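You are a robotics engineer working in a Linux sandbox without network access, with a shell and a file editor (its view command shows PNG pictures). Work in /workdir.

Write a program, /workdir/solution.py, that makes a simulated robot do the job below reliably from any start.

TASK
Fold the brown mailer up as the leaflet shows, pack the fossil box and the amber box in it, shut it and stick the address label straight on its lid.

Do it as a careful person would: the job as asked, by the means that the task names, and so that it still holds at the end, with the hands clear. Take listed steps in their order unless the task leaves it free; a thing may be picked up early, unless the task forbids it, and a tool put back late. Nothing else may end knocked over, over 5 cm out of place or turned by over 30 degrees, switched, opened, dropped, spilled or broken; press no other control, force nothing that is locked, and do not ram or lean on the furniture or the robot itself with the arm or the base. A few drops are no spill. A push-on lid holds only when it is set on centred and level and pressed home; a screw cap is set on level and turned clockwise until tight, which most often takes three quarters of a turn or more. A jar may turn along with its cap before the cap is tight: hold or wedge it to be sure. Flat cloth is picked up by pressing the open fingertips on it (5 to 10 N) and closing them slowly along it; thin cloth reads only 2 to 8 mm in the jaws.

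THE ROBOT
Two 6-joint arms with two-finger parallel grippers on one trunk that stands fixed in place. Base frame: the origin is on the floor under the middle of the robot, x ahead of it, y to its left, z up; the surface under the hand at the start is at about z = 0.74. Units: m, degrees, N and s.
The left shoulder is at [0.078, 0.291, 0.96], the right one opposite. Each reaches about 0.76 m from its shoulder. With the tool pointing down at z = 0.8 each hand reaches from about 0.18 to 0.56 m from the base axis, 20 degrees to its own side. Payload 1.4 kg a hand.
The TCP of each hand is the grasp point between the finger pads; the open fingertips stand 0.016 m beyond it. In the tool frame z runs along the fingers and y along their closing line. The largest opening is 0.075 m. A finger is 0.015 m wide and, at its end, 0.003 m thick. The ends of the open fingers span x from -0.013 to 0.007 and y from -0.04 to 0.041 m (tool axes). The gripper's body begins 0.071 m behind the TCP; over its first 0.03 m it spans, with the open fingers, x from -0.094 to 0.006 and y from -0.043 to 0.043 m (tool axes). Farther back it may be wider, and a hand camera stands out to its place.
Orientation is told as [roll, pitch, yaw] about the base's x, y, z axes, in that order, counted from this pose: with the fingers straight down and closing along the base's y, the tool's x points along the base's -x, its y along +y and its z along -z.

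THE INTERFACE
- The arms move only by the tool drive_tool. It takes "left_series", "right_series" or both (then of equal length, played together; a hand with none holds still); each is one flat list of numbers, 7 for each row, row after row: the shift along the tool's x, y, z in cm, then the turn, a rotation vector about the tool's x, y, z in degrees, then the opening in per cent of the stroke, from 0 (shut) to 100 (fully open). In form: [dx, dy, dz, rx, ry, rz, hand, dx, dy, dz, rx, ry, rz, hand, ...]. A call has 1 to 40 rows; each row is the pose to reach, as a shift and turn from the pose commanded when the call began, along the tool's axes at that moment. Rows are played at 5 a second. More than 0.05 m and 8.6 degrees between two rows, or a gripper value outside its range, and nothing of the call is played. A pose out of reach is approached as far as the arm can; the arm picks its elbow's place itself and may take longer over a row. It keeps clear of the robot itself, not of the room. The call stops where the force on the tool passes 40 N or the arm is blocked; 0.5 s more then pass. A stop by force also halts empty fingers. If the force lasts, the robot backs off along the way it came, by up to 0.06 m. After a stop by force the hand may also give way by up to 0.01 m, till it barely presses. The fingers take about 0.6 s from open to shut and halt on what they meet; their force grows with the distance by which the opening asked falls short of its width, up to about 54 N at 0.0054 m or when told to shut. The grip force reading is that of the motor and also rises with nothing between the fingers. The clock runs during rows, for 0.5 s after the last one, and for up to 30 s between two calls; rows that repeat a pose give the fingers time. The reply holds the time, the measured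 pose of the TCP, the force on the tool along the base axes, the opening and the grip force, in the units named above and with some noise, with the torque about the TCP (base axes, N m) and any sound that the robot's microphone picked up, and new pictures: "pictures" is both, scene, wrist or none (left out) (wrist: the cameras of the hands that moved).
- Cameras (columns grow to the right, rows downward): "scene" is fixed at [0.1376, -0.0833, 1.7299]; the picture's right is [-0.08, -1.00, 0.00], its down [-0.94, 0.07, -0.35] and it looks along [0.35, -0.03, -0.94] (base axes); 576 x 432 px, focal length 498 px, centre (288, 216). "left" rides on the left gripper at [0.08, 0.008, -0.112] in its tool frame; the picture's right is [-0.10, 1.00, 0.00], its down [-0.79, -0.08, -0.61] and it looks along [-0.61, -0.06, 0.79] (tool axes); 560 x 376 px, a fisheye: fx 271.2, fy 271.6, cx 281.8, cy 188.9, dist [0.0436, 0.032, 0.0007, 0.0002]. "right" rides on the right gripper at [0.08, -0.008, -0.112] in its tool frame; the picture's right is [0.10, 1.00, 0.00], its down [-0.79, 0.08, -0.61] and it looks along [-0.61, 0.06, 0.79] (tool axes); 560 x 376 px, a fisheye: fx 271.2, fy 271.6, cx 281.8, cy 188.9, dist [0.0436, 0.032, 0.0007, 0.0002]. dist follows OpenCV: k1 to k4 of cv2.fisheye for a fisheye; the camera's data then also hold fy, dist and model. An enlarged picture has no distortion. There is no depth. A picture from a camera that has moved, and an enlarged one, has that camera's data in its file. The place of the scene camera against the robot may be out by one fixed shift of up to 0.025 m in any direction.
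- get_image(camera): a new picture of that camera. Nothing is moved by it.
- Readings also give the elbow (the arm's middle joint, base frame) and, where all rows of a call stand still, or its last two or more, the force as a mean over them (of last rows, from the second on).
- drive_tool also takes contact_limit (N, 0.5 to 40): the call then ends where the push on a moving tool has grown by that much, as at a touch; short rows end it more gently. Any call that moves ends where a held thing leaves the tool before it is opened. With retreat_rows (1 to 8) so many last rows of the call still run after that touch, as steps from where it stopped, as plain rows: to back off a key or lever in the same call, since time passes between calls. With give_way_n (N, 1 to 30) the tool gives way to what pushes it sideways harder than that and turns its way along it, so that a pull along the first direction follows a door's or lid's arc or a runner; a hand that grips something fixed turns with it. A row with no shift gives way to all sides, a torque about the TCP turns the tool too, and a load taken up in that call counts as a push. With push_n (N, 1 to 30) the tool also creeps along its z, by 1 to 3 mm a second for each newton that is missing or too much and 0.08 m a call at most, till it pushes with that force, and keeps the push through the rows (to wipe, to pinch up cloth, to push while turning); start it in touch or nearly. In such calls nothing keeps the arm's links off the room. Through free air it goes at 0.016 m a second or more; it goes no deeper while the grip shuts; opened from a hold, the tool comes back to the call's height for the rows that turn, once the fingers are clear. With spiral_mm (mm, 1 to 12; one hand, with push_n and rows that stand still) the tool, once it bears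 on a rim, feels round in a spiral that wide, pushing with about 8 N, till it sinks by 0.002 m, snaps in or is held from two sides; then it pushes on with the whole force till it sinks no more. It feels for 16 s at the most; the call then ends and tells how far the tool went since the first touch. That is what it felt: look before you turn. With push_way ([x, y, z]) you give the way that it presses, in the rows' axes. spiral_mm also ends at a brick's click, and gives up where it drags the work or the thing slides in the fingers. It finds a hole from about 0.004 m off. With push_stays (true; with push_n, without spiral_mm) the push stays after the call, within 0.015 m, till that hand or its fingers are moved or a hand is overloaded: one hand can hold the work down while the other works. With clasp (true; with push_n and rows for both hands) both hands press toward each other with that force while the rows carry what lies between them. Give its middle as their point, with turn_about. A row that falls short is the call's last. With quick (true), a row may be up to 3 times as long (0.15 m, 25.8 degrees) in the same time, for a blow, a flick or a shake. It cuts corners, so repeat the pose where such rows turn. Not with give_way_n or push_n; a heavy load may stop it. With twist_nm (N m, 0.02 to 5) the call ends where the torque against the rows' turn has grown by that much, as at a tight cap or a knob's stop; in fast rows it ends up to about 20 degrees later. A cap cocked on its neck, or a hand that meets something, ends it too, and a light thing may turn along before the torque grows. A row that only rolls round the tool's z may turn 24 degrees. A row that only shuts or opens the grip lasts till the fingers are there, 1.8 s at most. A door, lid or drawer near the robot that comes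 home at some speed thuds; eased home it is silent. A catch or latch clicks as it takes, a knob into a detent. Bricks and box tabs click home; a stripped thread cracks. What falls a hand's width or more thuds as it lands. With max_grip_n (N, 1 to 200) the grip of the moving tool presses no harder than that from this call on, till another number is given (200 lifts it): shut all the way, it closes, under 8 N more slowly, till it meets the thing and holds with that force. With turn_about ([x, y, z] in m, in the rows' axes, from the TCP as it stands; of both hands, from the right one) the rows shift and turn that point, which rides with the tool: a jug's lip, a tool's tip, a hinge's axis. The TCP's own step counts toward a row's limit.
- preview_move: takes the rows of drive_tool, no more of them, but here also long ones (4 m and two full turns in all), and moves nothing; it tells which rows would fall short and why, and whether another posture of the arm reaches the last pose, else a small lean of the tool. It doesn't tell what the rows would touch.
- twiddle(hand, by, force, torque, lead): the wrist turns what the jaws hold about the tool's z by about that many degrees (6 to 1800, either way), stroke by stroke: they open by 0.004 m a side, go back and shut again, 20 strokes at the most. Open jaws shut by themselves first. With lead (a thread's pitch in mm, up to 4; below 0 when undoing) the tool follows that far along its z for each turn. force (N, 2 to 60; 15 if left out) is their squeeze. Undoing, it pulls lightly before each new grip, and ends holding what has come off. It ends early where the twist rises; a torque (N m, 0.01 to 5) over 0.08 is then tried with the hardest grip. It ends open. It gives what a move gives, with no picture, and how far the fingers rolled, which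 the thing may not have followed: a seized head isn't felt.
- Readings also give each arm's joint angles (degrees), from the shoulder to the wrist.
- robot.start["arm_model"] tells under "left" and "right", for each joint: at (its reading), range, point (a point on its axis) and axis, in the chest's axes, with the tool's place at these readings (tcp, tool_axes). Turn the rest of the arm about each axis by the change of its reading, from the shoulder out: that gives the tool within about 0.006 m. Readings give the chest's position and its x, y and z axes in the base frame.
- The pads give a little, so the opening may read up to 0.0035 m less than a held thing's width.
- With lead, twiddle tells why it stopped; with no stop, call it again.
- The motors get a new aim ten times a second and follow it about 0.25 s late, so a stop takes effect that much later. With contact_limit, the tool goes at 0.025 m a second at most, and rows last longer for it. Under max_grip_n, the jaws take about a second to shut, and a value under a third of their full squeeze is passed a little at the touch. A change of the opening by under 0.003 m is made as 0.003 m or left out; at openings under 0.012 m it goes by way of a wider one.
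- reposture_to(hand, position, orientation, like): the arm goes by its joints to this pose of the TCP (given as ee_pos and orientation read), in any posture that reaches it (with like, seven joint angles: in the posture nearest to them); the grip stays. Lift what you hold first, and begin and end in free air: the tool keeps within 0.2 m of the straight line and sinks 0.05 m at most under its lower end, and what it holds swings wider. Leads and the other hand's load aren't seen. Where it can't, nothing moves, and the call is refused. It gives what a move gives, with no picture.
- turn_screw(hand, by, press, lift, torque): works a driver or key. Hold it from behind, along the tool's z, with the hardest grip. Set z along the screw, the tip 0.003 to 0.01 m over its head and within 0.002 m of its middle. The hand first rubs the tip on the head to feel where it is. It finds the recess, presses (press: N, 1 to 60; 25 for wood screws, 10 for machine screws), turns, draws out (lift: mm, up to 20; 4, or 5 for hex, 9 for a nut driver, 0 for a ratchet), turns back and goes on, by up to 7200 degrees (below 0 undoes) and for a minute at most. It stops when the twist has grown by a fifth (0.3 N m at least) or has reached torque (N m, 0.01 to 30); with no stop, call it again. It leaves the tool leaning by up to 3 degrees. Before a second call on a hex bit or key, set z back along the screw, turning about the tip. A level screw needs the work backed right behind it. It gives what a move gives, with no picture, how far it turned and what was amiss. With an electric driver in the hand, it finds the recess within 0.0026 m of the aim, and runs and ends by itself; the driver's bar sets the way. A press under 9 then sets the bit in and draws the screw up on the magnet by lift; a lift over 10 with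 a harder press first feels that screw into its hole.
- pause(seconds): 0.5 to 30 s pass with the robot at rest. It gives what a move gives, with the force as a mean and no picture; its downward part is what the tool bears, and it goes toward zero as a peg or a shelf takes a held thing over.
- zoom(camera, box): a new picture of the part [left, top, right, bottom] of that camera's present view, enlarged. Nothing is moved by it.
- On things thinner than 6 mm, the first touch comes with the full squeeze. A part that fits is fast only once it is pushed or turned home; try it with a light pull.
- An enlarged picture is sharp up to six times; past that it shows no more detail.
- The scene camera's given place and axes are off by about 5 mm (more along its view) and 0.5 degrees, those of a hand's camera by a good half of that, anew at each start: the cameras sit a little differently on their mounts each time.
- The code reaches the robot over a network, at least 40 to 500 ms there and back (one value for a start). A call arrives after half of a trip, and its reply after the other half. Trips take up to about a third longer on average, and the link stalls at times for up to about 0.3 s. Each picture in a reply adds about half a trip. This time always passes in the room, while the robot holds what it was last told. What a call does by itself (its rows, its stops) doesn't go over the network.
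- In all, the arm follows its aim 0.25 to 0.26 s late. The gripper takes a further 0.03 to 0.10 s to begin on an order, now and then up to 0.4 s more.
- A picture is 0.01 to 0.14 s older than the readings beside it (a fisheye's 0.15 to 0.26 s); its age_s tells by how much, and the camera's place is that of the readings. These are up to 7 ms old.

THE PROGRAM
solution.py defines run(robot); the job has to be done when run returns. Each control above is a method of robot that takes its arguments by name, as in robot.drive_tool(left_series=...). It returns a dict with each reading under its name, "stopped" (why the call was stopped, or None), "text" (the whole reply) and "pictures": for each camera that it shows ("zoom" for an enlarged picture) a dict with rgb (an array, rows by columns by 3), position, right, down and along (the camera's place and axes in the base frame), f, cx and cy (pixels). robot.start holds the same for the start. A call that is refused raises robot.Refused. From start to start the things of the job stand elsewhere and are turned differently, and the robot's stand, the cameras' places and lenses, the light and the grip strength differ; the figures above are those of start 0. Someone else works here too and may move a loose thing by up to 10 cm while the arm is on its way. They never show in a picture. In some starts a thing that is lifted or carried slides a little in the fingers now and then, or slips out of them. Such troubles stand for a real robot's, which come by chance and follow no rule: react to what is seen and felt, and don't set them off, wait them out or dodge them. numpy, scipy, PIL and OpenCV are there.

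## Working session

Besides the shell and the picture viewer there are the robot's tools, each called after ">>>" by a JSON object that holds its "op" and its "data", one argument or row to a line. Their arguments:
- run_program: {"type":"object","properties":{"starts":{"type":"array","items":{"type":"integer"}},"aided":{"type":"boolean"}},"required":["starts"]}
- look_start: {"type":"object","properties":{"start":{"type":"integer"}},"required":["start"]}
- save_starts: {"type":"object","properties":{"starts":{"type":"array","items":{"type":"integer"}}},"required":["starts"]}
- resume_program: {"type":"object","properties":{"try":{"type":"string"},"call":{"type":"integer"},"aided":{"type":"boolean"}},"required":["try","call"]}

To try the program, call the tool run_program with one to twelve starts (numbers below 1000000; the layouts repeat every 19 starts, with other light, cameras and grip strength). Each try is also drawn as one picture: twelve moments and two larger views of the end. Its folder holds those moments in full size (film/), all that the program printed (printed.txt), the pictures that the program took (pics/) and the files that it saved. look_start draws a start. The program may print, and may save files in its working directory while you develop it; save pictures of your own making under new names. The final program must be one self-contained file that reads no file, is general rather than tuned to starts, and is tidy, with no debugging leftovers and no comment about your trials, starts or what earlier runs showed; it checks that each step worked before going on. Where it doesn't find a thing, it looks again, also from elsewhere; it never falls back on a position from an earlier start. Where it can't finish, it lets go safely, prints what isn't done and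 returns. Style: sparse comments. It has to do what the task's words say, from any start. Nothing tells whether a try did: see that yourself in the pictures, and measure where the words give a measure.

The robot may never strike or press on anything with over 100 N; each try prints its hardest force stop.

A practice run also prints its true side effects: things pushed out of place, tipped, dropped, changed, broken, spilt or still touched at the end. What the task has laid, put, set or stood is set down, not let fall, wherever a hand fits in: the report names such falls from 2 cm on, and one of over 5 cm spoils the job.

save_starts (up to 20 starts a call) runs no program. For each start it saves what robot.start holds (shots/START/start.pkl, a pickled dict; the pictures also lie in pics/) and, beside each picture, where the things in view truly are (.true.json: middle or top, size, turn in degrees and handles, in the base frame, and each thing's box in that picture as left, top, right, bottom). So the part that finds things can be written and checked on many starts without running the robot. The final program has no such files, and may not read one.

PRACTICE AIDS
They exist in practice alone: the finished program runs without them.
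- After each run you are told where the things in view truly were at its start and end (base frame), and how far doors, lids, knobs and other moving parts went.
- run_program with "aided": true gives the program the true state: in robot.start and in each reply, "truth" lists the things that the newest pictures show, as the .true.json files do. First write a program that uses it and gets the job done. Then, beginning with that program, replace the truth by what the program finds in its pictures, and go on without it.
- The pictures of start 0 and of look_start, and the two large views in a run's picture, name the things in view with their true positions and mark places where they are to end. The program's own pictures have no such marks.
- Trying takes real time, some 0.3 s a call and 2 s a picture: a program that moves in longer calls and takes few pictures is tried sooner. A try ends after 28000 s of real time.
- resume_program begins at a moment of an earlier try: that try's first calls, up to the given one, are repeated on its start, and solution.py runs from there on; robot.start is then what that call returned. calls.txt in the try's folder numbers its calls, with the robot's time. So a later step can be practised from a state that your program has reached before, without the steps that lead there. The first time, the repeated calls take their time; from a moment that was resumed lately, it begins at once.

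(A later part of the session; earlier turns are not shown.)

```bash
cd /workdir && cat core.py
```

```text
LEFT,RIGHT=1,-1;HAND={LEFT:'left',RIGHT:'right'}
DOWN=np.diag([-1.,1,-1]);JI=[0,1,3,4,5,6]
STIFF=np.array([80,80,80,10,10,10.])
FLEX=rad([.06,.05,.07,.5,.3,.2]);PLAY=rad([-.19,-.05,-.05,0,-.1,-.1]);QMID=np.array([0,.7,1.5,.7,1.57,0])
ARM_SIGMA=np.r_[rad([1.8]*6),rad([.8]*6),FLEX*.7,rad([.3,.25,.25,.4,.35,.35]),[.7]*3,[1.]*3]
SCENE,CREASES,THING,STATES=slice(3,9),slice(69,85),85,88;ARM={LEFT:9,RIGHT:39}
class Trouble(Exception):
    """A move or a look went wrong."""
class Kin:
    def __init__(s,m):
        chest=np.array([0,0,960.])
        s.at=rad(m['at'])[JI]; s.lim=rad(m['range'])[JI]
        s.pt=np.array(m['point'])[JI]*1000+chest; s.ax=unit(np.array(m['axis'])[JI])
        U,_,V=np.linalg.svd(np.array(m['tool_axes']).T); s.T=frame(U@V,np.array(m['tcp'])*1000+chest)
    def fk(s,q):
        R=np.eye(3);t=np.zeros(3);P=[];A=[]
        for pt,ax,Ri in zip(s.pt,s.ax,Rv(s.ax*(q-s.at)[:,None])):
            P.append(R@pt+t);A.append(R@ax);t=t+R@(pt-Ri@pt);R=R@Ri
        return frame(R,t)@s.T,np.array(P),np.array(A)
    def solve(s,T):
        """Joint angles for tool poses, in closed form."""
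        T0,pt,ax=s.fk(rad([0,0,90,0,90,0]));centre=np.array([pt[4,0],*pt[5,1:]]);upper,fore=(pt[2:4]-pt[1:3])[:,::2]@[1,1j]
        w=T[...,:3,:3]@app(inv(T0),centre)+T[...,:3,3]-pt[0];heading=np.arctan2(w[...,1],w[...,0])
        x,z=(Rv(-UP*heading.reshape(-1,1)).reshape(T[...,:3,:3].shape)@T[...,:3,k,None] for k in(0,2));x,z=x[...,0],z[...,0]
        pitch=np.arctan2(-z[...,2],z[...,0]);down=np.stack([-np.sin(pitch),0*pitch,-np.cos(pitch)],-1)
        d=np.hypot(w[...,0],w[...,1])+1j*w[...,2]-(pt[1]-pt[0])[::2]@[1,1j]-(centre[0]-pt[3,0])*np.exp(-1j*pitch)
        bend=np.arccos(np.clip((abs(d)**2-abs(upper)**2-abs(fore)**2)/2/abs(upper*fore),-1,1))
        q2=np.angle(upper/d*(1+abs(fore/upper)*np.exp(-1j*bend)));q3=bend-np.angle(upper/fore)
        return np.stack([heading*ax[0,2],q2,q3+np.pi/2,pitch-q2-q3,np.pi/2+np.arcsin(np.clip(z[...,1],-1,1))*ax[4,2],np.arctan2(dot(np.cross(down,x),z),dot(down,x))[...,0]*ax[5,0]],-1)
    def room(s,q):
        """Roughly how many mm the tool is from a joint's limit or the arm's full stretch."""
        return np.minimum(3*np.degrees(np.minimum(q-s.lim[:,0],s.lim[:,1]-q).min(-1)),510*(.995-np.cos(q[...,2]/2-rad(7))))
    def within(s,q,margin):
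        low=np.maximum(s.lim[:,0],rad([-180,-180,28,-180,-180,-180]));return np.clip(q,low+rad(margin),s.lim[:,1]-rad(margin))
    def ik(s,T,q=None):
        q=s.solve(T) if q is None else q.copy()
        for _ in range(15):
            T0,P,A=s.fk(q);J=np.vstack([np.cross(A,T0[:3,3]-P).T,A.T*200])
            e=np.r_[T[:3,3]-T0[:3,3],rv(T[:3,:3]@T0[:3,:3].T)*200]
            if np.abs(e).max()<.01:break
            d=np.linalg.solve(J.T@J+10*np.eye(6),J.T@e);q=s.within(q+d*min(1,.4/np.abs(d).max()),-4)
        return q,norm(e)<15
    def loads(s,q,p,F):
        T,P,A=s.fk(q);g=np.zeros(6)
        for m,c,k in((1.2,(P[1]+P[2])/2,2),(1,(P[2]+P[3])/2,3),(.45,P[3]*.3+P[4]*.7,4),(.4,P[5],5),(.7,app(T,[-40,0,-90]),6)):
            g[:k]-=np.cross(A[:k],c-P[:k])[:,2]*m*.0098
        return g,np.cross(A,p-P)@F/1000
def tipoff(g,side): return np.array([-2,side*g/2,16.])
class P:
    """A fingertip's place (side 0: between both), the tool's rotation, the opening, and the force to press with."""
    def __init__(s,p,R,g=0,side=0,F=(0,0,0)): s.p=np.array(p,float);s.R=R;s.g=g;s.side=side;s.F=np.array(F,float)
    def T(s): return frame(s.R,s.p-s.R@tipoff(s.g,s.side))
    def moved(s,M): return P(app(M,s.p),M[:3,:3]@s.R,s.g,s.side,M[:3,:3]@s.F)
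    def on(s,side): return s.but(p=app(s.T(),tipoff(s.g,side)),side=side)
    def at(s,T): return s.but(p=app(T,tipoff(s.g,s.side)),R=T[:3,:3])
    def to(s,o,t): return P(s.p+(o.p-s.p)*t,s.R@Rv(rv(s.R.T@o.R)*t),s.g+(o.g-s.g)*t,o.side,s.F+(o.F-s.F)*t)
    def but(s,d=0,**k): return P(**{**vars(s),'p':s.p+d,**k})
    def slack(s): return s.but(F=(0,0,0))
def W(h,p,o,g=0,side=0,F=(0,0,0)):
    """A pose of the left hand with o = yaw, pitch and roll, mirrored for the right one."""
    m=np.array([1,h,1]);return P(m*p,Rz(h*o[0])@Rx(h*o[2])@Ry(-o[1])@DOWN,g,h*side,m*F)
def screws(A,Pt,C): return np.vstack([(np.cross(A,C[:3,3]-Pt)@C[:3,:3]).T,(A@C[:3,:3]).T*200])
def shifts(A,C): return np.vstack([(A@C[:3,:3]).T,np.zeros((3,len(A)))])
class Arm:
    """One soft arm: where its tool truly is, and what to command for a wanted pose and force."""
    def __init__(s,h,start,x):
        s.name=HAND[h];s.K=Kin(start['arm_model'][s.name]);s.x=x;s.dir=np.zeros(6);s.tau=np.zeros(6);s.read(start)
        s.goal=P([0,0,0],DOWN,min(s.w,75));s.cmd=s.Tr;s.here();s.lag=np.tile(rad([.28,.85,.65,.55,.45,.45]),(2,1))
        s.mount=inv(s.Tr)@Cam(start['pictures'][s.name]).T;s.mount[:3,3]=80,8*h,-112
    def read(s,r):
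        s.Tr=frame(Rot.from_euler('xyz',r[s.name+'_orientation'],degrees=True).as_matrix()@DOWN,np.array(r[s.name+'_ee_pos'])*1000)
        s.w=r[s.name+'_gripper_width']*1000;s.q=s.K.ik(s.Tr,rad(r[s.name+'_joint angles'])[JI])[0]
    def slip(s,q):
        """True minus read joint angles, their derivative by the calibration, and the torques of the wanted force."""
        g,t=s.K.loads(q,s.goal.p,s.goal.F);B=np.hstack([np.diag(v) for v in(np.ones(6),q-QMID,g-t,np.ones(6))])
        return B@s.x[:24]+FLEX*(g-t)+PLAY*s.dir,B,t
    def pose(s): return s.K.fk(s.q+s.slip(s.q)[0])
    def here(s): s.qt=s.q+s.slip(s.q)[0];s.goal=s.goal.at(s.pose()[0])
    def force(s):
        T,Pt,A=s.pose();p=s.goal.at(T).p;J=np.cross(A,p-Pt)
        return s.goal.F+np.linalg.solve(J.T@(J/STIFF[:,None])/1000,s.goal.p-p)
    def camera(s):
        T,Pt,A=s.pose();tip=frame(p=[0,0,16]);C=T@tip@twist(s.x[24:])@inv(tip)@s.mount;R=T[:3,:3]
        return C,np.c_[screws(A,Pt,C)@s.slip(s.q)[1],shifts(R.T,C),screws(R.T,app(T,[0,0,16]),C)/200]
    def aim(s,w):
        """The pose to command, and what it gives: the wanted pose, with no more force than the arm can strain for."""
        q,ok=s.K.ik(w.T(),s.qt);s.goal=w;t=s.slip(q)[2];strain=norm(s.K.fk(q+t/STIFF)[0][:3,3]-w.T()[:3,3])
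        if not ok:raise Trouble(f'{w.p.round()} is out of reach for the {s.name} arm')
        if strain>111:return s.aim(w.but(F=w.F*108/strain))
        s.dir=np.clip(s.dir+(q-s.qt+.15*(t-s.tau)/STIFF)/rad(.1),-1,1);s.qt=q;s.tau=t
        d,_,t=s.slip(q-s.slip(q)[0]);s.qd=q-d
        return s.K.fk(s.K.within(s.qd+s.dir*np.where(s.dir>0,*s.lag)+t/STIFF,.5))[0],w
def named(h,**ang): return {(k if k in PANELS else k+'LR'[h<0]):a for k,a in ang.items()}
def listed(path): return path if isinstance(path,list) else[path]
def shortened(last,rows):
    """Splits the rows that step farther than the robot allows."""
    out={h:[] for h in rows}
    for row in zip(*rows.values()):
        steps=[inv(last[h])@T for h,(T,_) in zip(rows,row)];n=int(max(max(norm(D[:3,3])/48,norm(rv(D[:3,:3]))/rad(8.3)) for D in steps))+1
        for h,D,(T,w) in zip(rows,steps,row):out[h]+=[(last[h]@frame(Rv(rv(D[:3,:3])*t),D[:3,3]*t),w) for t in np.arange(1,n+1)/n];last[h]=T
    return out
class Rig:
    """The robot, with one Kalman filter for the mailer, its creases, the thing in view, the scene camera and both arms' errors."""
    def __init__(s,robot):
        s.r=robot;s.x=np.zeros(STATES);s.P=np.diag(np.r_[1,1,1,[14]*3,[1.7]*3,ARM_SIGMA,ARM_SIGMA,[.3]*16,1,1,1]**2)
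        s.A={h:Arm(h,robot.start,s.x[k:k+30]) for h,k in ARM.items()};s.eye=Cam(robot.start['pictures']['scene'])
        s.fixed=set();s.holding={};s.clicks=0;s.obstacles=[];s.put_back=None;s.edge=0;s.foot=TABLE
    @property
    def M(s): return frame(Rv(UP*s.x[2]),[*s.x[:2],TABLE])
    @property
    def ang(s): return dict(zip(HINGES,s.x[CREASES]))
    def angle(s,h,name): return s.ang[name if name in PANELS else name+'LR'[h<0]]
    def place(s,thing): return frame(Rv(UP*s.x[THING+2]),[*s.x[THING:THING+2],s.foot]) if thing else s.M
    def scene(s): return s.eye.T@twist(s.x[SCENE])
    def now(s,h): return s.A[h].goal.moved(inv(s.M))
    def tip(s,h): a=s.A[h];return app(inv(s.M)@a.pose()[0],tipoff(a.w,a.goal.side))
    def force(s,h): return s.M[:3,:3].T@s.A[h].force()
    def wait(s,seconds): s.r.pause(seconds=seconds)
    def assume(s,k,values,sd):
        k=k+np.arange(len(values));s.x[k]=values;s.P[k]=0;s.P[:,k]=0;s.P[k,k]=np.square(sd)
    def expect(s,sd,h=LEFT,**ang):
        for name,a in named(h,**ang).items():s.assume(CREASES.start+HINGES.index(name),[a],sd)
    def fix(s,h=LEFT,**ang): s.expect(.05,h,**ang);s.fixed=s.fixed|set(named(h,**ang))
    def expect_thing(s,x,y,yaw,foot): s.assume(THING,[x,y,yaw],[6,6,.1]);s.foot=foot
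    def doubt(s,mm): s.P[:3,:3]+=np.diag([mm,mm,mm/100])**2
    def fit(s,cam,C,Jc,loose,thing):
        """Fits the mailer or a thing to a picture and updates the filter; returns the share of its outline that was found."""
        O=s.place(thing);k=THING if thing else 0;n=7 if thing else 22;J=np.zeros((n,STATES));y0=np.zeros(n);extra=np.r_[[25.]*6,np.zeros(n-6)]
        J[:6]=Jc;J[:6,k:k+2]=shifts(np.eye(3)[:2],C);J[:6,k+2:k+3]=screws(UP[None],O[:3,3],C)
        if not thing:
            free=np.array([name not in s.fixed for name in HINGES]);J[6:,CREASES]=np.eye(16);y0[6:]=s.x[CREASES];extra[6:]=2*free-.2;s.P[CREASES,CREASES]+=np.diag(free*.3)
        spread=lambda:J@s.P@J.T+np.eye(n)*.25;S=spread()+np.diag(extra)
        y,H,hits,share=fit_thing(cam,inv(C)@O,y0,S,thing) if thing else fit_mailer(cam,inv(C)@O,y0,S)
        if hits<15 or share<.27:return 0
        pull=(H+inv(S))@(y-y0)
        for i in range(8):
            S=spread();dy=np.linalg.solve(H+inv(S),pull)
            if dy[:6]@inv(S[:6,:6])@dy[:6]<9:break
            s.P+=np.diag(loose**2)*1.6**i
        S=spread();dy=np.linalg.solve(H+inv(S),pull);G=s.P@J.T@inv(S);s.x+=G@dy;s.P-=G@(S-inv(H+inv(S)))@G.T;s.P=(s.P+s.P.T)/2
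        return share
    def picture(s,camera): return Cam(s.r.get_image(camera=camera)['pictures'][camera])
    def look(s,h,thing=None):
        k=ARM[h];C,Ja=s.A[h].camera();J=np.zeros((6,STATES));J[:,k:k+30]=-Ja;loose=np.zeros(STATES);loose[k:k+30]=ARM_SIGMA*np.repeat([.05,.1,.2,.7,.3],6)
        return s.fit(s.picture(HAND[h]),C,J,loose,thing)
    def survey(s,thing=None):
        half=np.array([4,3])*(16.25 if thing else 32.5);middle=app(inv(s.scene())@s.place(thing),(0,0,0) if thing else(40,0,30))
        u=np.clip(s.eye.px(middle),half,s.eye.rgb.shape[1::-1]-half);cam=Cam(s.r.zoom(camera='scene',box=np.r_[u-half,u+half].tolist())['pictures']['zoom'])
        C=s.scene()@inv(s.eye.T)@cam.T;J=np.zeros((6,STATES));loose=np.zeros(STATES);k=THING if thing else 0;loose[k:k+3]=1.5,1.5,rad(.7);axes=s.eye.T[:3,:3].T
        J[:,SCENE]=-np.hstack([shifts(axes,C),screws(axes,s.eye.T[:3,3],C)/200]);return s.fit(cam,C,J,loose,thing)
    def check_mount(s,h):
        a=s.A[h];place,error,score=camera_place(Cam(s.r.zoom(camera=a.name,box=[175,70,390,285])['pictures']['zoom']),a.mount,a.w)
        if error<1.5 and score>.25:a.mount[:3,3]=place
    def anchor(s,h):
        """Makes the commanded pose a known one again."""
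        a=s.A[h];a.cmd=a.Tr;orientation=Rot.from_matrix(a.Tr[:3,:3]@DOWN).as_euler('xyz',degrees=True)
        with suppress(s.r.Refused):a.read(s.r.reposture_to(hand=a.name,position=(a.Tr[:3,3]/1000).tolist(),orientation=orientation.tolist(),like=np.degrees(np.insert(a.q,2,0)).tolist()))
    def play(s,rows,**options):
        """Drives rows of (commanded pose, wanted pose) for each hand, and goes on after harmless stops."""
        stops=0
        while all(rows.values()):
            rows=shortened({h:s.A[h].cmd for h in rows},rows)
            series={HAND[h]+'_series':[float(v) for T,w in R[:40] for D in[inv(s.A[h].cmd)@T] for v in(*D[:3,3]/10,*np.degrees(rv(D[:3,:3])),np.clip(w.g/.75,0,100))] for h,R in rows.items()}
            reply=s.r.drive_tool(**series,**options);text=reply['text'];s.clicks+=''.join(re.findall('heard:.*',text)).count('click')
            stop=re.search(r'stopped in row (\d+) \((\w+) hand',text);by_holder=bool(stop) and stop[2]+'_series' not in series
            harmless=bool(stop) and stops<4 and(by_holder or 'left the tool' in text);n=int(stop[1]) if harmless else 40
            for a in s.A.values():a.read(reply)
            for h,R in rows.items():s.A[h].cmd,s.A[h].goal=R[:n][-1];rows[h]=R[n-harmless:]
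            if reply['stopped'] or 'out of reach' in text:
                held={h:s.now(h) for h in s.holding if h not in rows};stops+=1
                for h,a in s.A.items():s.anchor(h);a.goal=a.goal.slack();a.here()
                for h,w in held.items():s.bear(h,w.but(F=w.F*(1-.12*by_holder)),s.holding[h])
                if not harmless:raise Trouble(reply['stopped'] or 'a hand could not get to its pose')
    def go(s,paths,step=30,hold=0,free=0,**options):
        """Moves hands through poses in the mailer's frame; free > 0 says that they end in the air, to learn the joints' lag."""
        paths={h:[w.moved(s.M) for w in listed(path)] for h,path in paths.items()};legs=list(zip(*paths.values()));rows={h:[] for h in paths}
        for k,leg in enumerate(legs):
            pairs=[((rows[h][-1] if k else s.A[h].goal).on(w.side),w) for h,w in zip(paths,leg)]
            n=int(np.ceil(max(max(1,norm(w.p-v.p)/step,np.degrees(norm(rv(v.R.T@w.R)))/5.5,norm(w.F-v.F)/2.5,norm(w.T()[:3,3]-v.T()[:3,3])/32) for v,w in pairs)))
            last=k==len(legs)-1;times=np.r_[1:n,[n-.35,n-.1] if last and step>10 else[],[n]*(1+hold*last)]/n
            for h,(v,w) in zip(paths,pairs):rows[h]+=[v.to(w,t) for t in times]
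        for h in paths:
            a=s.A[h];k=ARM[h]+18+np.arange(6);keep=np.exp(-norm(a.K.solve(rows[h][-1].T())-a.qt)/.6)
            s.x[k]*=keep;s.P[k]*=keep;s.P[:,k]*=keep;s.P[k,k]+=ARM_SIGMA[18:24]**2*(1-keep**2)
        try:
            plans={h:copy(s.A[h]) for h in paths};rows={h:[plans[h].aim(w) for w in R] for h,R in rows.items()}
            s.play(rows,**options)
            for h,plan in plans.items():a=s.A[h];a.dir,a.qt,a.qd,a.tau=plan.dir,plan.qt,plan.qd,plan.tau
        except(Trouble,s.r.Refused) as error:
            for h in paths:s.holding.pop(h,None);s.A[h].qt=s.A[h].K.solve(s.A[h].goal.T())
            raise Trouble(str(error)) from None
        for h in paths:
            a=s.A[h];a.lag+=np.array([a.dir==1,a.dir==-1])*(a.qd-a.q)*a.dir*free
    def move(s,h,path,**options): s.go({h:path},**options)
    def bear(s,h,w,where,**options):
        """Lets a hand hold the mailer down, with less force if the robot stops at that much."""
        try:s.move(h,w,**options)
        except Trouble:s.move(h,w.but(F=w.F*.8),**options)
        s.holding[h]=where
    def arc(s,h,path):
        """Leads up to a path from above, along a line that is straight in the joints."""
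        K=s.A[h].K;path=listed(path);start=s.now(h).slack();up,over=(w.but(UP*max(130-w.p[2],5)) for w in(start,path[0]))
        q0,q1=(K.within(K.solve(w.moved(s.M).T()),6) for w in(up,over));s.holding.pop(h,None)
        return [start.but(UP*4)]+[(over if t else up).at(inv(s.M)@K.fk(q0+(q1-q0)*t)[0]) for t in np.arange(7)/6]+path
    def swing(s,h,path,**options): s.go({h:s.arc(h,path)},**options)
    def aside(s,*hands):
        out={h:W(h,(200,560,950),(30,15,0),40).moved(inv(s.M)) for h in hands or HAND}
        paths={h:s.arc(h,w) for h,w in out.items() if norm(s.now(h).p-w.p)>20}
        if paths:s.go(paths)
        for h in paths:
            if norm(s.tip(h)-out[h].p)>16:s.anchor(h)
    def insist(s,h,most=2.5):
        """Adds the level force that the fingertip lacks to get to its place."""
        w=s.now(h);more=(s.force(h)-w.F)*[1,1,0];s.move(h,w.but(F=w.F+more*most/max(norm(more),most)),hold=2)
    def check_pinch(s,h,least=1,most=6):
        if not least<s.A[h].w<most:raise Trouble(f'the fingers hold {s.A[h].w:.1f} mm')
class Rehearsal(Rig):
    """Notes the poses that steps would go through, and moves nothing."""
    def __init__(s,b):
        vars(s).update(vars(b),x=b.x.copy(),P=b.P.copy(),A={h:copy(a) for h,a in b.A.items()},holding=dict(b.holding))
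        s.poses={h:[b.now(h)]*(h in b.holding) for h in HAND}
    def go(s,paths,**options):
        for h,path in paths.items():s.poses[h]+=listed(path);s.A[h].goal=s.poses[h][-1].moved(s.M)
    def arc(s,h,path): s.holding.pop(h,None);return path
    def tip(s,h): return s.now(h).p
    def force(s,h): return s.now(h).F
    def look(s,*_): return 1
    survey=wait=aside=check_pinch=insist=look
def ring(x,y,z): return densify([(*p,z) for p in((x[0],y[0]),(x[1],y[0]),(x[1],y[1]),(x[0],y[1]),(x[0],y[0]))],22)
HULL=np.vstack([ring((-94,6),(-43,43),z) for z in(-55,-101)]+[ring((-80,-8),(-36,36),z) for z in(-135,-170)]+[ring((72,98),(-22,22),z) for z in(-100,-128)]+[[(x,y,z) for x,z in((-95,-40),(-60,-28),(4,-25)) for y in(-25,25)]])
def block(O,x,y,z): return inv(O@frame(p=np.mean([x,y,z],1))),np.ptp([x,y,z],axis=1)/2
TRUNK=[block(np.eye(4),(-300,175),(-600,600),(0,860))]+[block(np.eye(4),(-300,190),(h*200,h*400),(0,930)) for h in HAND]
def gap(points,blocks):
    """The least distance of some points from any of these blocks, below 0 inside."""
    points=np.moveaxis(points,-1,0).astype('f4',order='C');least=np.inf
    for O,half in blocks:
        x,y,z=(abs(np.tensordot(row[:3],points,1)+row[3])-size for row,size in zip(O[:3].astype('f4'),half.astype('f4')))
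        least=np.minimum(least,np.maximum(np.maximum(x,y),z).min(-1))
    return least
def ease(b,h,path,blocks=()):
    """How comfortably a hand takes these poses: the least of its clearance and its joints' room, 36 mm at most."""
    K=b.A[h].K;T=np.array([w.moved(b.M).T() for w in path]);points=np.vstack([app(t,HULL) for t in T])
    return min(K.room(K.solve(T)).min(),gap(points,[*TRUNK,*blocks]),points[:,2].min()-TABLE,36)
def comfort(b,steps,places):
    """The ease of some steps at each of these places of the mailer, counting what stands around it."""
    trial=Rehearsal(b)
    for step in steps:step(trial)
    M=np.array([frame(Rv(UP*yaw),[x,y,TABLE]) for x,y,yaw in places]);carry=lambda points,M:points@M[:,:3,:3].transpose(0,2,1)+M[:,None,:3,3]
    T=fold(b.ang);rim=np.vstack([app(T[n],densify([(*p,0) for p in PANELS[n][3]],20)) for n in NAMES]);cloud=[rim*[1,.95,1]]
    worst=np.minimum(places[:,0]-b.edge-70,36)
    for h,poses in trial.poses.items():
        if poses:K=b.A[h].K;worst=np.minimum(worst,K.room(K.solve(M[:,None]@np.array([w.T() for w in poses]))).min(1))
        cloud+=[app(w.T(),HULL) for w in poses]+[[w.on(side).p for side in HAND] for w in poses]
    cloud=np.vstack(cloud);cloud=cloud[np.unique(np.round(cloud/12),axis=0,return_index=True)[1]];cloud=cloud[(cloud[:,2]<210)&(norm(cloud[:,:2],axis=1)>110)]
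    for i in np.array_split(np.flatnonzero(worst>-20),20):
        worst[i]=np.min([worst[i],gap(carry(cloud,M[i]),b.obstacles)+12,gap(carry(cloud[cloud[:,2]>20],M[i]),TRUNK)],0) if len(i) else[]
    return np.maximum(worst,-30)
def best_place(b,steps,later=()):
    """The worth of the best place of the mailer for some steps, and that place."""
    grid=np.stack(np.meshgrid(range(258,472,12),range(-140,161,20),rad(range(-42,43,6)),indexing='ij'),-1);places=grid.reshape(-1,3)
    worth=np.minimum(comfort(b,steps,places),27);around=uniform_filter(worth.reshape(grid.shape[:3]),3,mode='constant').ravel()
    worth=(worth+np.minimum(around,worth))/2-norm((places-b.x[:3])*[1,1,120],axis=1)/50;top=np.argsort(-worth)[:150]
    if later:worth[top]+=.4*np.minimum(comfort(b,later,places[top]),24)
    k=top[worth[top].argmax()];return worth[k],places[k]
```

```bash
cd /workdir && sed -n 150,156p job.py | cut -c1-400 >/dev/null; grep -n "def turn_ear" -A 9 job.py | tail -5; cat vis.py
```

```text
190-    first=lambda:at(b.angle(h,ear),0,14);b.swing(h,[first().but([0,h*25,150]),first().but([0,h*25,60])],step=20);sight(b,h);a0=b.angle(h,ear)
191-    b.move(h,[first().but([0,h*25,30]),first()],step=20);rest=.6*(top-10);b.expect(30,h,**{ear:rest})
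192-    b.move(h,[at(a0,0)]+[at(a) for a in np.linspace(max(14,a0+10),top,8)],step=7);b.insist(h);b.wait(8)
193-    b.move(h,[at(a,load) for a,load in zip(np.linspace(top,rest,4)[1:],(.6,.3,0))]+[at(rest,0,10)],step=12)
194-    w=b.now(h);b.move(h,[w.but([-10,h*25,40]),w.but([-25,h*50,100])])
import re
from contextlib import suppress
from copy import copy
from functools import partial
from itertools import product
import cv2
import numpy as np
from scipy.ndimage import uniform_filter
from scipy.spatial.distance import cdist
from scipy.spatial.transform import Rotation as Rot
rad=np.radians
def Rv(v): return Rot.from_rotvec(v).as_matrix()
def rv(R): return Rot.from_matrix(R).as_rotvec()
def Rx(a): return Rv([rad(a),0,0])
def Ry(a): return Rv([0,rad(a),0])
def Rz(a): return Rv([0,0,rad(a)])
UP=np.array([0,0,1.])
def unit(v): return v/np.linalg.norm(v,axis=-1,keepdims=True)
def frame(R=np.eye(3),p=(0,0,0)):
    T=np.eye(4);T[:3,:3]=R;T[:3,3]=p;return T
def app(T,P): return np.asarray(P,float)@T[:3,:3].T+T[:3,3]
inv=np.linalg.inv;norm=np.linalg.norm
CARD=2.8
def _panels():
    def sym(h): return h+[(x,-y) for x,y in h[::-1]]
    notch=[(-112.6+10*np.sin(a),10*np.cos(a)) for a in rad([0,30,60,85])]
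    ear=[(56,82.4),(56.4,128.4),(60,132.2),(94.8,132.2),(108.5,107),(110.2,82.4)]
    wing=[(115.5,74.7),(116.5,82),(120,90),(126,98),(135,106.5),(146,114.5),(158.8,122.2),(192.4,122.2),(208.5,74.7)]
    P={'base':(None,0,0,sym([(-54,85.6),(54,85.6)])),
       'front':('base',0,-54,sym([(-54,82.4),(-112.6,82.4)]+notch)),
       'back':('base',0,54,sym([(54,82.4),(112.9,82.4)])),
       'lid':('back',0,112.9,sym([(112.9,74.7),(216,74.7)])),
       'tuck':('lid',0,216,sym([(216,69.3),(250,69.3),(258,66.5),(265,60),(268.4,50)]))}
    for s,k in((1,'L'),(-1,'R')):
        m=lambda pts,sx=1:[(sx*x,s*y) for x,y in pts]
        tab=lambda c:[(c+9.5,207.2),(c+8,209.8),(c-8,209.8),(c-9.5,207.2)]
        P['earF'+k]=('front',1,s*82.4,m(ear,-1));P['earB'+k]=('back',1,s*82.4,m(ear))
        P['wing'+k]=('lid',1,s*74.7,m(wing))
        P['outer'+k]=('base',1,s*85.6,m([(-54,85.6),(-55,90),(-55,144.7),(55,144.7),(55,90),(54,85.6)]))
        P['top'+k]=('outer'+k,1,s*144.7,m([(-51,144.7),(51,144.7),(51,151.5),(-51,151.5)]))
        P['inner'+k]=('top'+k,1,s*151.5,m([(-51,151.5),(51,151.5),(48,207.2)]+tab(28)+tab(-28)+[(-48,207.2)]))
    return P
PANELS=_panels(); NAMES=list(PANELS)
SLOTS=[[(x+a*11.1,y+b*2.15) for a,b in((-1,-1),(1,-1),(1,1),(-1,1))] for x in(-28.2,28.2) for y in(-78.7,78.7)]
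MAP=np.full((1700,1800),-1,np.int16)
def _cell(P): return (np.asarray(P)[...,:2]+[130,225])*4
for i,n in enumerate(NAMES): cv2.fillPoly(MAP,[np.round((_cell(PANELS[n][3])[:,::-1]-.5)*16).astype('i4')],i,shift=4)
for sl in SLOTS: cv2.fillPoly(MAP,[np.round((_cell(sl)[:,::-1]-.5)*16).astype('i4')],-1,shift=4)
def panel_at(P):
    c=np.clip(np.nan_to_num(_cell(P)),0,[1699,1799]).astype(int); return MAP[c[...,0],c[...,1]]
def fold(ang):
    T={}
    for n,(par,ax,at,_) in PANELS.items():
        if par is None: T[n]=np.eye(4);continue
        a=rad(ang.get(n,0))*np.sign(at); c,s=np.cos(a),np.sin(a)
        R=np.eye(3);R[ax,ax]=R[2,2]=c;R[2,ax]=s;R[ax,2]=-s
        p=np.array([0,0,CARD/2]);p[ax]=at
        T[n]=T[par]@frame(R,p-R@p)
    return T
def _edges(step=2.5):
    E=[]
    for i,poly in [(i,PANELS[n][3]) for i,n in enumerate(NAMES)]+[(0,s) for s in SLOTS]:
        poly=np.array(poly,float)
        for a,b in zip(poly,np.roll(poly,-1,0)):
            L=np.linalg.norm(b-a);k=int(round(L/step))
            for t in(np.arange(k)+.5)/max(k,1):
                p=a+(b-a)*t;d=(b-a)/L;n=np.array([d[1],-d[0]])
                if panel_at(p+n*.8)==i:n=-n
                E.append([i,*p,*n,panel_at(p+n*.8),panel_at(p+n*3.2)])
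    return np.array(E)
EDGES=_edges()
def cast(T,eye,dirs,skip=None):
    best=np.full(dirs.shape[:-1],np.inf);who=np.full(best.shape,-1)
    for i,n in enumerate(NAMES):
        Ti=inv(T[n]);o=app(Ti,eye);d=dirs@Ti[:3,:3].T
        t=(CARD/2-o[2])/np.where(abs(d[...,2])<1e-9,1e-9,d[...,2])
        ok=(t>0)&(t<best)&(panel_at(o+t[...,None]*d)==i)
        if skip is not None: ok&=skip!=i
        best=np.where(ok,t,best);who[ok]=i
    return best,who
class Cam:
    def __init__(s,c):
        U,_,V=np.linalg.svd(np.c_[c['right'],c['down'],c['along']])
        s.T=frame(U@V,np.array(c['position'])*1000);s.rgb=c['rgb'];s.raw=c
        s.f=np.array([c['f'],c.get('fy',c['f'])]);s.c=np.array([c['cx'],c['cy']])-.5
        s.k=c.get('dist') if c.get('model')=='fisheye' else None
        L=np.log(cv2.GaussianBlur(s.rgb.astype('f4'),(0,0),.7)+4)
        s.feat=np.dstack([L[...,0]-L[...,2],L.mean(2),L[...,0]-L[...,1]])
        s.grain=np.median(abs(s.feat[2:,:,0]-s.feat[:-2,:,0])*np.exp(s.feat[1:-1,:,1]))
    def evidence(s,a,b,inner,outer,on_card):
        """How much the step from a to b looks like the card's edge."""
        tint=b[...,0]-a[...,0];light=abs(b[...,1]-a[...,1]);noise=s.grain*np.exp(-np.maximum(a[...,1],b[...,1]))
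        g=np.where(on_card,light/.1,np.maximum(tint-1.5*noise,0)/.05+light/.25)-noise/.1
        return g*(inner[...,0]>s.card-.16)*((outer[...,0]>s.card-.16)|(outer[...,1]>inner[...,1]+.3))
    def px(s,P):
        xy=P[...,:2];z=P[...,2:]
        if s.k is None: return s.c+s.f*xy/np.maximum(z,1e-3)
        r=np.linalg.norm(xy,axis=-1,keepdims=True)+1e-9;t=np.arctan2(r,z);u=t*t;k=s.k
        return s.c+s.f*xy/r*t*(1+u*(k[0]+u*(k[1]+u*(k[2]+u*k[3]))))
    def ray(s,uv):
        m=(np.asarray(uv,float)-s.c)/s.f
        if s.k is None: return unit(np.concatenate([m,np.ones_like(m[...,:1])],-1))
        r=np.linalg.norm(m,axis=-1,keepdims=True)+1e-9;t=r.copy();k=s.k
        for _ in range(8):u=t*t;t=r/(1+u*(k[0]+u*(k[1]+u*(k[2]+u*k[3]))))
        return np.concatenate([m/r*np.sin(t),np.cos(t)],-1)
    def sample(s,uv,img=None):
        uv=np.clip(uv,-1e4,1e4).astype('f4')
        return cv2.remap(s.feat if img is None else img,uv[...,0],uv[...,1],cv2.INTER_LINEAR,borderMode=cv2.BORDER_REPLICATE)
    def inside(s,uv,m=2):
        h,w=s.rgb.shape[:2];return (uv[...,0]>m)&(uv[...,0]<w-1-m)&(uv[...,1]>m)&(uv[...,1]<h-1-m)
def twist(x): return frame(Rv(x[3:6]/200),x[:3])
def dot(a,b): return (a*b).sum(-1,keepdims=True)
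HINGES=NAMES[1:]
PARENT=[-1]+[NAMES.index(PANELS[n][0]) for n in HINGES]
def _line(i): return [i]+_line(PARENT[i]) if i>0 else []
OWNER=EDGES[:,0].astype(int);SLOT=(abs(EDGES[:,1])<45)&(abs(abs(EDGES[:,2])-78.7)<3)
CARRIED=np.array([[j in _line(i) for j in range(1,len(NAMES))] for i in OWNER])
CREASE=np.array([i if k>=0 and PARENT[i]==k else k if k>0 and PARENT[k]==i else 0 for i,k in EDGES[:,[0,5]].astype(int)])
class Outline:
    """The mailer's visible edges in one picture; y = camera twist (6) and crease angles."""
    def __init__(s,cam,C0,y,use=True):
        C=twist(y)@C0;eye=inv(C)[:3,3];T=fold(dict(zip(HINGES,y[6:])));TT=np.array([T[n] for n in NAMES]);A=TT[OWNER];up=A[:,:3,2]
        P=A[:,:3,0]*EDGES[:,1:2]+A[:,:3,1]*EDGES[:,2:3]+up*CARD/2+A[:,:3,3];n=A[:,:3,0]*EDGES[:,3:4]+A[:,:3,1]*EDGES[:,4:5]
        view=unit(eye-P);facing=np.sign(dot(view,up));bend=np.clip(np.r_[0,y[6:]][CREASE],0,110)[:,None]
        hollow=(bend>20)&(facing>0);side=np.where((dot(view,n)>0)&~hollow&~SLOT[:,None],-facing,facing)
        P=P+CARD/2*(side*up-hollow*n*np.tan(rad(bend/2)));t=np.cross(n,up);out=np.cross(t,view)
        ok=use&(norm(out,axis=1)>.3)&cam.inside(cam.px(app(C,P)),6)&(app(C,P)[:,2]>20)&((CREASE==0)|(bend[:,0]>20))
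        out=unit(out)*np.sign(dot(out,n+side*up*~hollow));i=np.flatnonzero(ok)
        i=i[np.diff(np.cumsum(np.minimum(norm(cam.px(app(C,P[i]+t[i]*2.5))-cam.px(app(C,P[i])),axis=1)/6,1))//1,prepend=0)>0];dist=norm(P[i]-eye,axis=1)
        depth,who=cast(T,eye,np.stack([P[i],P[i]+out[i]*2.5])-eye,np.stack([OWNER[i],0*i-1]))
        level=(abs(dot(TT[who[1],:3,2],up[i]))[:,0]>.9)&((depth[1]-1)*dist<15)
        keep=(depth[0]>1-3/dist)&((who[1]<0)|~level|SLOT[i]);i=i[keep];s.on_card=(who[1][keep]>=0)|SLOT[i];s.weight=np.where(s.on_card&~SLOT[i],.6,1);s.i=i;s.cam=cam
        Pc=app(C,P[i]);s.uv=cam.px(Pc);s.t=unit(cam.px(app(C,P[i]+t[i]*.5))-s.uv);s.n=s.t[:,::-1]*[1,-1]
        s.n*=np.sign(dot(cam.px(app(C,P[i]+out[i]*.5))-s.uv,s.n));s.P=P[i];s.Pc=Pc;s.C=C;s.T=T
        s.weight/=np.maximum(1-cdist(s.uv,s.uv)/6,0).sum(1)
    def jacobian(s,n=None):
        G=np.hstack([dot(s.cam.px(s.Pc+e*.01)-s.uv,s.n if n is None else n)/.01 for e in np.eye(3)]);cols=[]
        for name in HINGES:
            _,ax,at,_=PANELS[name];pivot=np.array([0,0,CARD/2]);pivot[ax]=at
            axis=s.T[name][:3,1-ax]*np.sign(at)*(2*ax-1)*rad(1)
            cols.append(dot(G@s.C[:3,:3],np.cross(axis,s.P-app(s.T[name],pivot))))
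        return np.hstack([G,np.cross(s.Pc,G)/200,np.hstack(cols)*CARRIED[s.i]])
    def match(s,w):
        """Offset of the best edge within w pixels, its strength, and whether the spot is in view."""
        d=np.arange(-w-3,w+3.1,.5);line=s.uv[:,None]+s.n[:,None]*d[:,None]
        f=np.mean([s.cam.sample(line+s.t[:,None]*a) for a in(-2,0,2)],0)
        g=s.cam.evidence(f[:,4:-8],f[:,8:-4],f[:,:-12],f[:,12:],s.on_card[:,None]);d=d[6:-6]
        k=(np.minimum(g,1+g/4)*np.exp(-.5*(d/w)**2)).argmax(1);r=np.arange(len(k));m=np.clip(k,1,len(d)-2)
        a,b,c=g[r,m-1],g[r,m],g[r,m+1]
        return d[m]+.5*np.clip(.5*(a-c)/np.minimum(a-2*b+c,-1e-6),-1,1),b*(k==m),f[:,0,0]>s.cam.card-.18
    def score(s,w):
        if len(s.i)==0:return 0
        off,g,seen=s.match(w);hit=np.clip(2*g-.6,0,1)*np.exp(-.5*(off/w)**2)
        return ((1.3*hit-.3)*s.weight*seen).sum()
def refine(outline,y,y0,W0,widths):
    for w in widths:
        o=outline(y)
        if len(o.i)<10:return y,0*W0,0,0
        off,g,seen=o.match(w);J=o.jacobian()[g>.5];off=off[g>.5];dy=0*y;sg=max(.5,w/5)
        for _ in range(4):
            r=J@dy-off;W=1/(1+(r/sg)**2)**2/(3*sg)**2;H=J.T@(J*W[:,None])
            dy=dy-np.linalg.solve(H+W0,J.T@(W*r)+W0@(y+dy-y0))
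        y=y+dy
    hits=(abs(r)<1).sum();return y,H,hits,hits/max(np.sum(seen),1)
RNG=np.random.default_rng(0)
def edge_distances(cam):
    """Distance to the nearest edge of card, for each of 12 directions."""
    h,w=cam.rgb.shape[:2];uv=np.dstack(np.meshgrid(np.arange(w),np.arange(h))).astype('f4');G=[]
    N=np.array([[np.cos(a),np.sin(a)] for a in rad(np.arange(0,360,30))],'f4')
    for n in N[:6]:
        f=np.mean([cam.sample(uv+n[::-1]*np.float32([a,-a])) for a in(-2,0,2)],0);f=[cam.sample(uv+n*k,f) for k in(-1,1,-3,3)]
        G.append([cam.evidence(*f,False),cam.evidence(f[1],f[0],f[3],f[2],False)])
    G=np.concatenate(np.swapaxes(G,0,1));top=G.max(0)*.85
    return np.array([cv2.distanceTransform((~((g>.6)&(g>top)&(g>=cam.sample(uv+n,g))&(g>=cam.sample(uv-n,g)))).astype('u1'),cv2.DIST_L2,3) for g,n in zip(G,N)])
def search(o,D,y0,S,count=2500):
    """A few good poses within the prior, by annealed sampling."""
    Ju,Jv=(o.jacobian(e) for e in np.eye(2));layer=np.round(np.arctan2(o.n[:,1],o.n[:,0])/rad(30)).astype(int)%12
    L=np.linalg.cholesky(S);Ju,Jv=(Ju@L).astype('f4'),(Jv@L).astype('f4');H=(Ju.T@Ju+Jv.T@Jv)/len(Ju);e,V=np.linalg.eigh(H)
    Z=RNG.standard_normal((count,len(y0))).astype('f4')
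    for s in np.geomspace(np.clip(e.sum()**.5/2,3,12),1.5,7):
        u=np.clip(o.uv[:,0]+Z@Ju.T+.5,0,D.shape[2]-1).astype(int);v=np.clip(o.uv[:,1]+Z@Jv.T+.5,0,D.shape[1]-1).astype(int)
        best=Z[np.argsort((Z*Z).sum(1)/2-1/(1+(D[layer,v,u]/s)**2)@o.weight)[:count//25]]
        Z=np.repeat(best,25,0);Z+=RNG.standard_normal(Z.shape)*np.minimum(.5,.5*s/np.sqrt(abs(e)+1e-9))*RNG.random((count,1))@V.T
    return y0+best[[0,1,5,20]]@L.T
def best_angle(cam,C0,y,j,middle,sd):
    """The state with crease j at the angle that fits best."""
    pixels=abs(Outline(cam,C0,y).jacobian()[:,6+j]);step=np.clip(5/max(np.percentile(pixels,97),.1),1,3) if len(pixels) else 3
    tries=[np.r_[y[:6+j],a,y[7+j:]] for a in np.arange(max(-36,middle-4*sd),min(175,middle+4*sd),step)]
    return max(tries,key=lambda y:Outline(cam,C0,y).score(4)-min(((y[6+j]-middle)/sd)**2/2,4),default=y)
def fit_mailer(cam,C0,y0,S):
    W0=inv(S);sd=np.sqrt(np.diag(S));cost=lambda y:(y-y0)@W0@(y-y0)/2
    o=Outline(cam,C0,y0)
    if len(o.i)<10:return y0,0*W0,0,0
    inner=cam.sample((o.uv-o.n*12)[None])[0,:,0];inner=inner[inner>.2]
    if len(inner)<10:return y0,0*W0,0,0
    cam.card=np.percentile(inner,35);firm=~(CARRIED&(sd[6:]>4)).any(1);o=Outline(cam,C0,y0,firm)
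    starts=[y0]
    if len(o.i)>10:starts+=list(search(o,edge_distances(cam),y0,S))
    y=max((refine(lambda y:Outline(cam,C0,y,firm),np.where(sd>4*np.r_[[99]*6,[1]*16],y0,y),y0,W0,(6,4,3))[0] for y in starts),key=lambda y:Outline(cam,C0,y,firm).score(2)-cost(y))
    for j in np.flatnonzero(sd[6:]>4):y=best_angle(cam,C0,y,j,y0[6+j],sd[6+j])
    return refine(lambda y:Outline(cam,C0,y),y,y0,W0,(5,3,2,2))
def densify(P,step):
    P=np.asarray(P,float);d=np.r_[0,np.cumsum(np.linalg.norm(np.diff(P,axis=0),axis=1))]
    return np.array([np.interp(np.arange(0,d[-1],step),d,c) for c in P.T]).T
FINGER_OUTLINE=densify([(-22.5,0,-1),(-17.2,0,5.6),(-13.6,0,9.8),(-9,0,14.4),(-6,0,16.2),(2.5,0,16.4),(4,1.2,16),(4,2.1,15.5),(4,5.7,-4)],1)
def camera_place(cam,mount,width):
    rows,rhs=[],[]
    for side in(-1,1):
        at=lambda P:cam.px(app(inv(mount),(np.array(P)+[0,width/2,0])*[1,side,1]))
        uv=at(FINGER_OUTLINE);t=unit(np.gradient(uv,axis=0));n=np.c_[t[:,1],-t[:,0]]*side;shift=np.zeros(2)
        for reach,step in((50,2),(3,.25)):
            g=np.arange(-reach,reach+.1,step);S=shift+np.stack(np.meshgrid(g,g),-1).reshape(-1,1,2)
            d=cam.sample(uv+S+n*step/2+n)[...,0]-cam.sample(uv+S-n*step/2-n)[...,0]
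            score=np.tanh(d/.3).mean(1);shift=S[score.argmax(),0]
        d=mount[:3,:3]@cam.ray(at([4,1.2,16])+shift);A=np.eye(3)-np.outer(d,d)
        rows.append(A);rhs.append(A@[4,side*(width/2+1.2),16])
    A,y=np.vstack(rows),np.concatenate(rhs);o=np.linalg.lstsq(A,y,rcond=None)[0]
    return o,np.abs(A@o-y).max(),score.max()
TABLE=740
FOSSIL,AMBER,LABEL='fossil box','amber box','address label'
SIZE={FOSSIL:(70,50,17),AMBER:(66,46,17),LABEL:(75,70,0)};FOOT={FOSSIL:745,AMBER:745,LABEL:815}
def ramp(v,a,b): return np.clip((v-a)/(b-a),0,1)
def rectangle(length,width,x=0): return np.array([(x+a*length/2,b*width/2) for a,b in((-1,-1),(1,-1),(1,1),(-1,1))])
def wood(feat): return np.median(feat[(feat[...,0]>.3)&(feat[...,1]>3.5)],0)
def likeness(feat,name,table):
    tint,light,red=np.moveaxis(feat,-1,0);grey=ramp(tint,table[0]*.75,table[0]*.45)
    if name==FOSSIL:return ramp(tint,-.08,-.3)*ramp(light,table[1]-1.6,table[1]-1.2)
    if name==AMBER:return ramp(red,table[2]+.05,table[2]+.17)*ramp(tint,table[0],table[0]+.2)
    return grey*(2*ramp(light,table[1]-.5,table[1]+.1)-1)
class Block:
    """The silhouette of a box or the label in one picture; y = camera twist (6) and the edges' bloom."""
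    def __init__(s,cam,C0,y,name):
        C=twist(y)@C0;length,width,height=SIZE[name];s.cam=cam
        corners=app(C,[(*p,z) for p in rectangle(length,width) for z in(0,height)])
        hull=corners[cv2.convexHull((corners[:,:2]/np.maximum(corners[:,2:],1)).astype('f4'),returnPoints=False)[:,0]];Pc,t=[],[]
        for a,b in zip(hull,np.roll(hull,-1,0)):
            k=int(norm(cam.px(a)-cam.px(b))/4);Pc+=[a+(b-a)*(j+1)/(k+1) for j in range(k)];t+=[unit(b-a)]*k
        Pc,t=np.reshape(Pc,(-1,3)),np.reshape(t,(-1,3));s.i=np.flatnonzero(cam.inside(cam.px(Pc),6));s.Pc=Pc[s.i];s.uv=cam.px(s.Pc)
        s.t=unit(cam.px(s.Pc+t[s.i]*.5)-s.uv);s.n=s.t[:,::-1]*[1,-1];s.n*=np.sign(dot(s.n,s.uv-cam.px(corners.mean(0))));s.bloom=3*y[6]*s.n
    def jacobian(s):
        G=np.hstack([dot(s.cam.px(s.Pc+e*.01)-s.uv,s.n)/.01 for e in np.eye(3)]);return np.c_[G,np.cross(s.Pc,G)/200,np.full(len(G),3)]
    def step(s,uv,w): return s.cam.sample(uv-s.n*w,s.cam.like)-s.cam.sample(uv+s.n*w,s.cam.like)
    def match(s,w):
        d=np.arange(-w,w+.1,.5);line=s.uv+s.bloom+s.n*d[:,None,None];g=np.mean([s.step(line+s.t*a,k) for a in(-1.5,0,1.5) for k in(1,2)],0)
        k=(g*np.exp(-.3*(d[:,None]/w)**2)).argmax(0);r=np.arange(len(k));m=np.clip(k,1,len(d)-2);a,b,c=g[m-1,r],g[m,r],g[m+1,r]
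        return d[m]+.5*np.clip(.5*(a-c)/np.minimum(a-2*b+c,-1e-6),-1,1),2*b*(k==m),k>=0
def fit_thing(cam,C0,y0,S,name):
    cam.like=likeness(cam.feat,name,wood(cam.feat)).astype('f4');outline=lambda y:Block(cam,C0,y,name);o=outline(y0)
    if len(o.i)<10:return y0,0*S,0,0
    centre=C0[:3,3];J=np.array([cam.px(app(twist(e*.01),centre))-cam.px(centre) for e in np.eye(7)]).T/.01;V=J@S@J.T
    g=np.linspace(-3.5,3.5,45);Z=np.stack(np.meshgrid(g,g),-1).reshape(-1,2);shift=Z@np.linalg.cholesky(V).T
    score=np.mean([o.step(o.uv+shift[:,None],k) for k in(2,4,7)],(0,2))-.01*(Z*Z).sum(1)
    return refine(outline,y0+S@J.T@np.linalg.solve(V,shift[score.argmax()]),y0,inv(S),(9,6,4,3,2))
CELL=3
GRID=np.stack(np.meshgrid(np.arange(0,850,CELL),np.arange(-620,620,CELL),indexing='ij'),-1)
def top_view(cam,C,z):
    uv=cam.px(app(inv(C),np.dstack([GRID,GRID[...,0]*0+z])));return cam.sample(uv),cam.inside(uv)
def paint(polygons,yaw,half):
    mask=np.zeros((2*half+1,2*half+1),'u1')
    for p in polygons:cv2.fillPoly(mask,[np.round((np.array(p)@Rz(yaw)[:2,:2].T/CELL+half)[:,::-1]*16).astype('i4')],1,shift=4)
    return mask
def best_match(template,yaws,allowed):
    """Score, x, y and yaw of the best place for a template, which yields pairs of an image and a mask to average it over."""
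    found=[]
    for yaw in yaws:
        score=sum(cv2.filter2D(image.astype('f4'),-1,mask/mask.sum(),borderType=cv2.BORDER_CONSTANT) for image,mask in template(yaw))*allowed
        found.append((score.max(),*GRID.reshape(-1,2)[score.argmax()],yaw))
    return max(found)
def grown(mask,k): return cv2.dilate(mask,cv2.getStructuringElement(cv2.MORPH_ELLIPSE,(2*k+1,2*k+1)))
def spot_mailer(cam,C,ang,near):
    top,seen=top_view(cam,C,TABLE);table=wood(top[seen]);tint=top[...,0];known=seen&(tint>table[0]*.45)&(tint<table[0]+.3)
    blur=lambda v:cv2.GaussianBlur(v.astype('f4'),(0,0),15);image=np.tanh((blur(tint*known)/(blur(known)+1e-3)-tint)/.06)*known
    T=fold(ang);panels=[app(T[n],[(*p,CARD) for p in PANELS[n][3]]) for n in NAMES];eye=C[:3,3]-[*near,TABLE]
    def template(yaw):
        e=eye@Rz(yaw);mask=paint([(e+(p-e)*e[2]/(e[2]-p[:,2:]))[:,:2] for p in panels],yaw,100)
        return(image,mask&grown(1-mask,5)),(-image,grown(mask,5)-mask)
    return best_match(template,range(-60,61,3),norm(GRID-near,axis=-1)<260)
def spot_board(cam,C):
    top,seen=top_view(cam,C,TABLE);grey=abs(likeness(top,LABEL,wood(top[seen])))**.3*seen
    def template(yaw):
        board=paint([rectangle(40,400,20)],yaw,85);return(grey,board),(-grey,paint([rectangle(70,470,5)],yaw,85)&(1-board))
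    return best_match(template,range(-30,31,3),(GRID[...,0]>450)&(abs(GRID[...,1])<250))
def spot_edge(cam,C):
    top,seen=top_view(cam,C,TABLE);bare=(top[...,0]>wood(top[seen])[0]*.5)&seen
    return GRID[(bare[:,abs(GRID[0,:,1])<200].mean(1)>.6).argmax(),0,0]
def spot_thing(cam,C,name,allowed=1):
    length,width,height=SIZE[name];top,seen=top_view(cam,C,FOOT[name]+height*.7);image=likeness(top,name,wood(top[seen]))*seen
    def template(yaw):
        mask=paint([rectangle(length,width)],yaw,55)
        if name!=LABEL:return(image,mask&grown(1-mask,4)),(-image,grown(mask,5)-mask)
        feeder=paint([rectangle(105,105,45)],yaw,55)|mask
        return(image*.7,mask),(-image*.7,feeder-mask),(-abs(image)*.7,grown(feeder,20)-grown(feeder,9))
    return best_match(template,range(-90,90,5),allowed)
```

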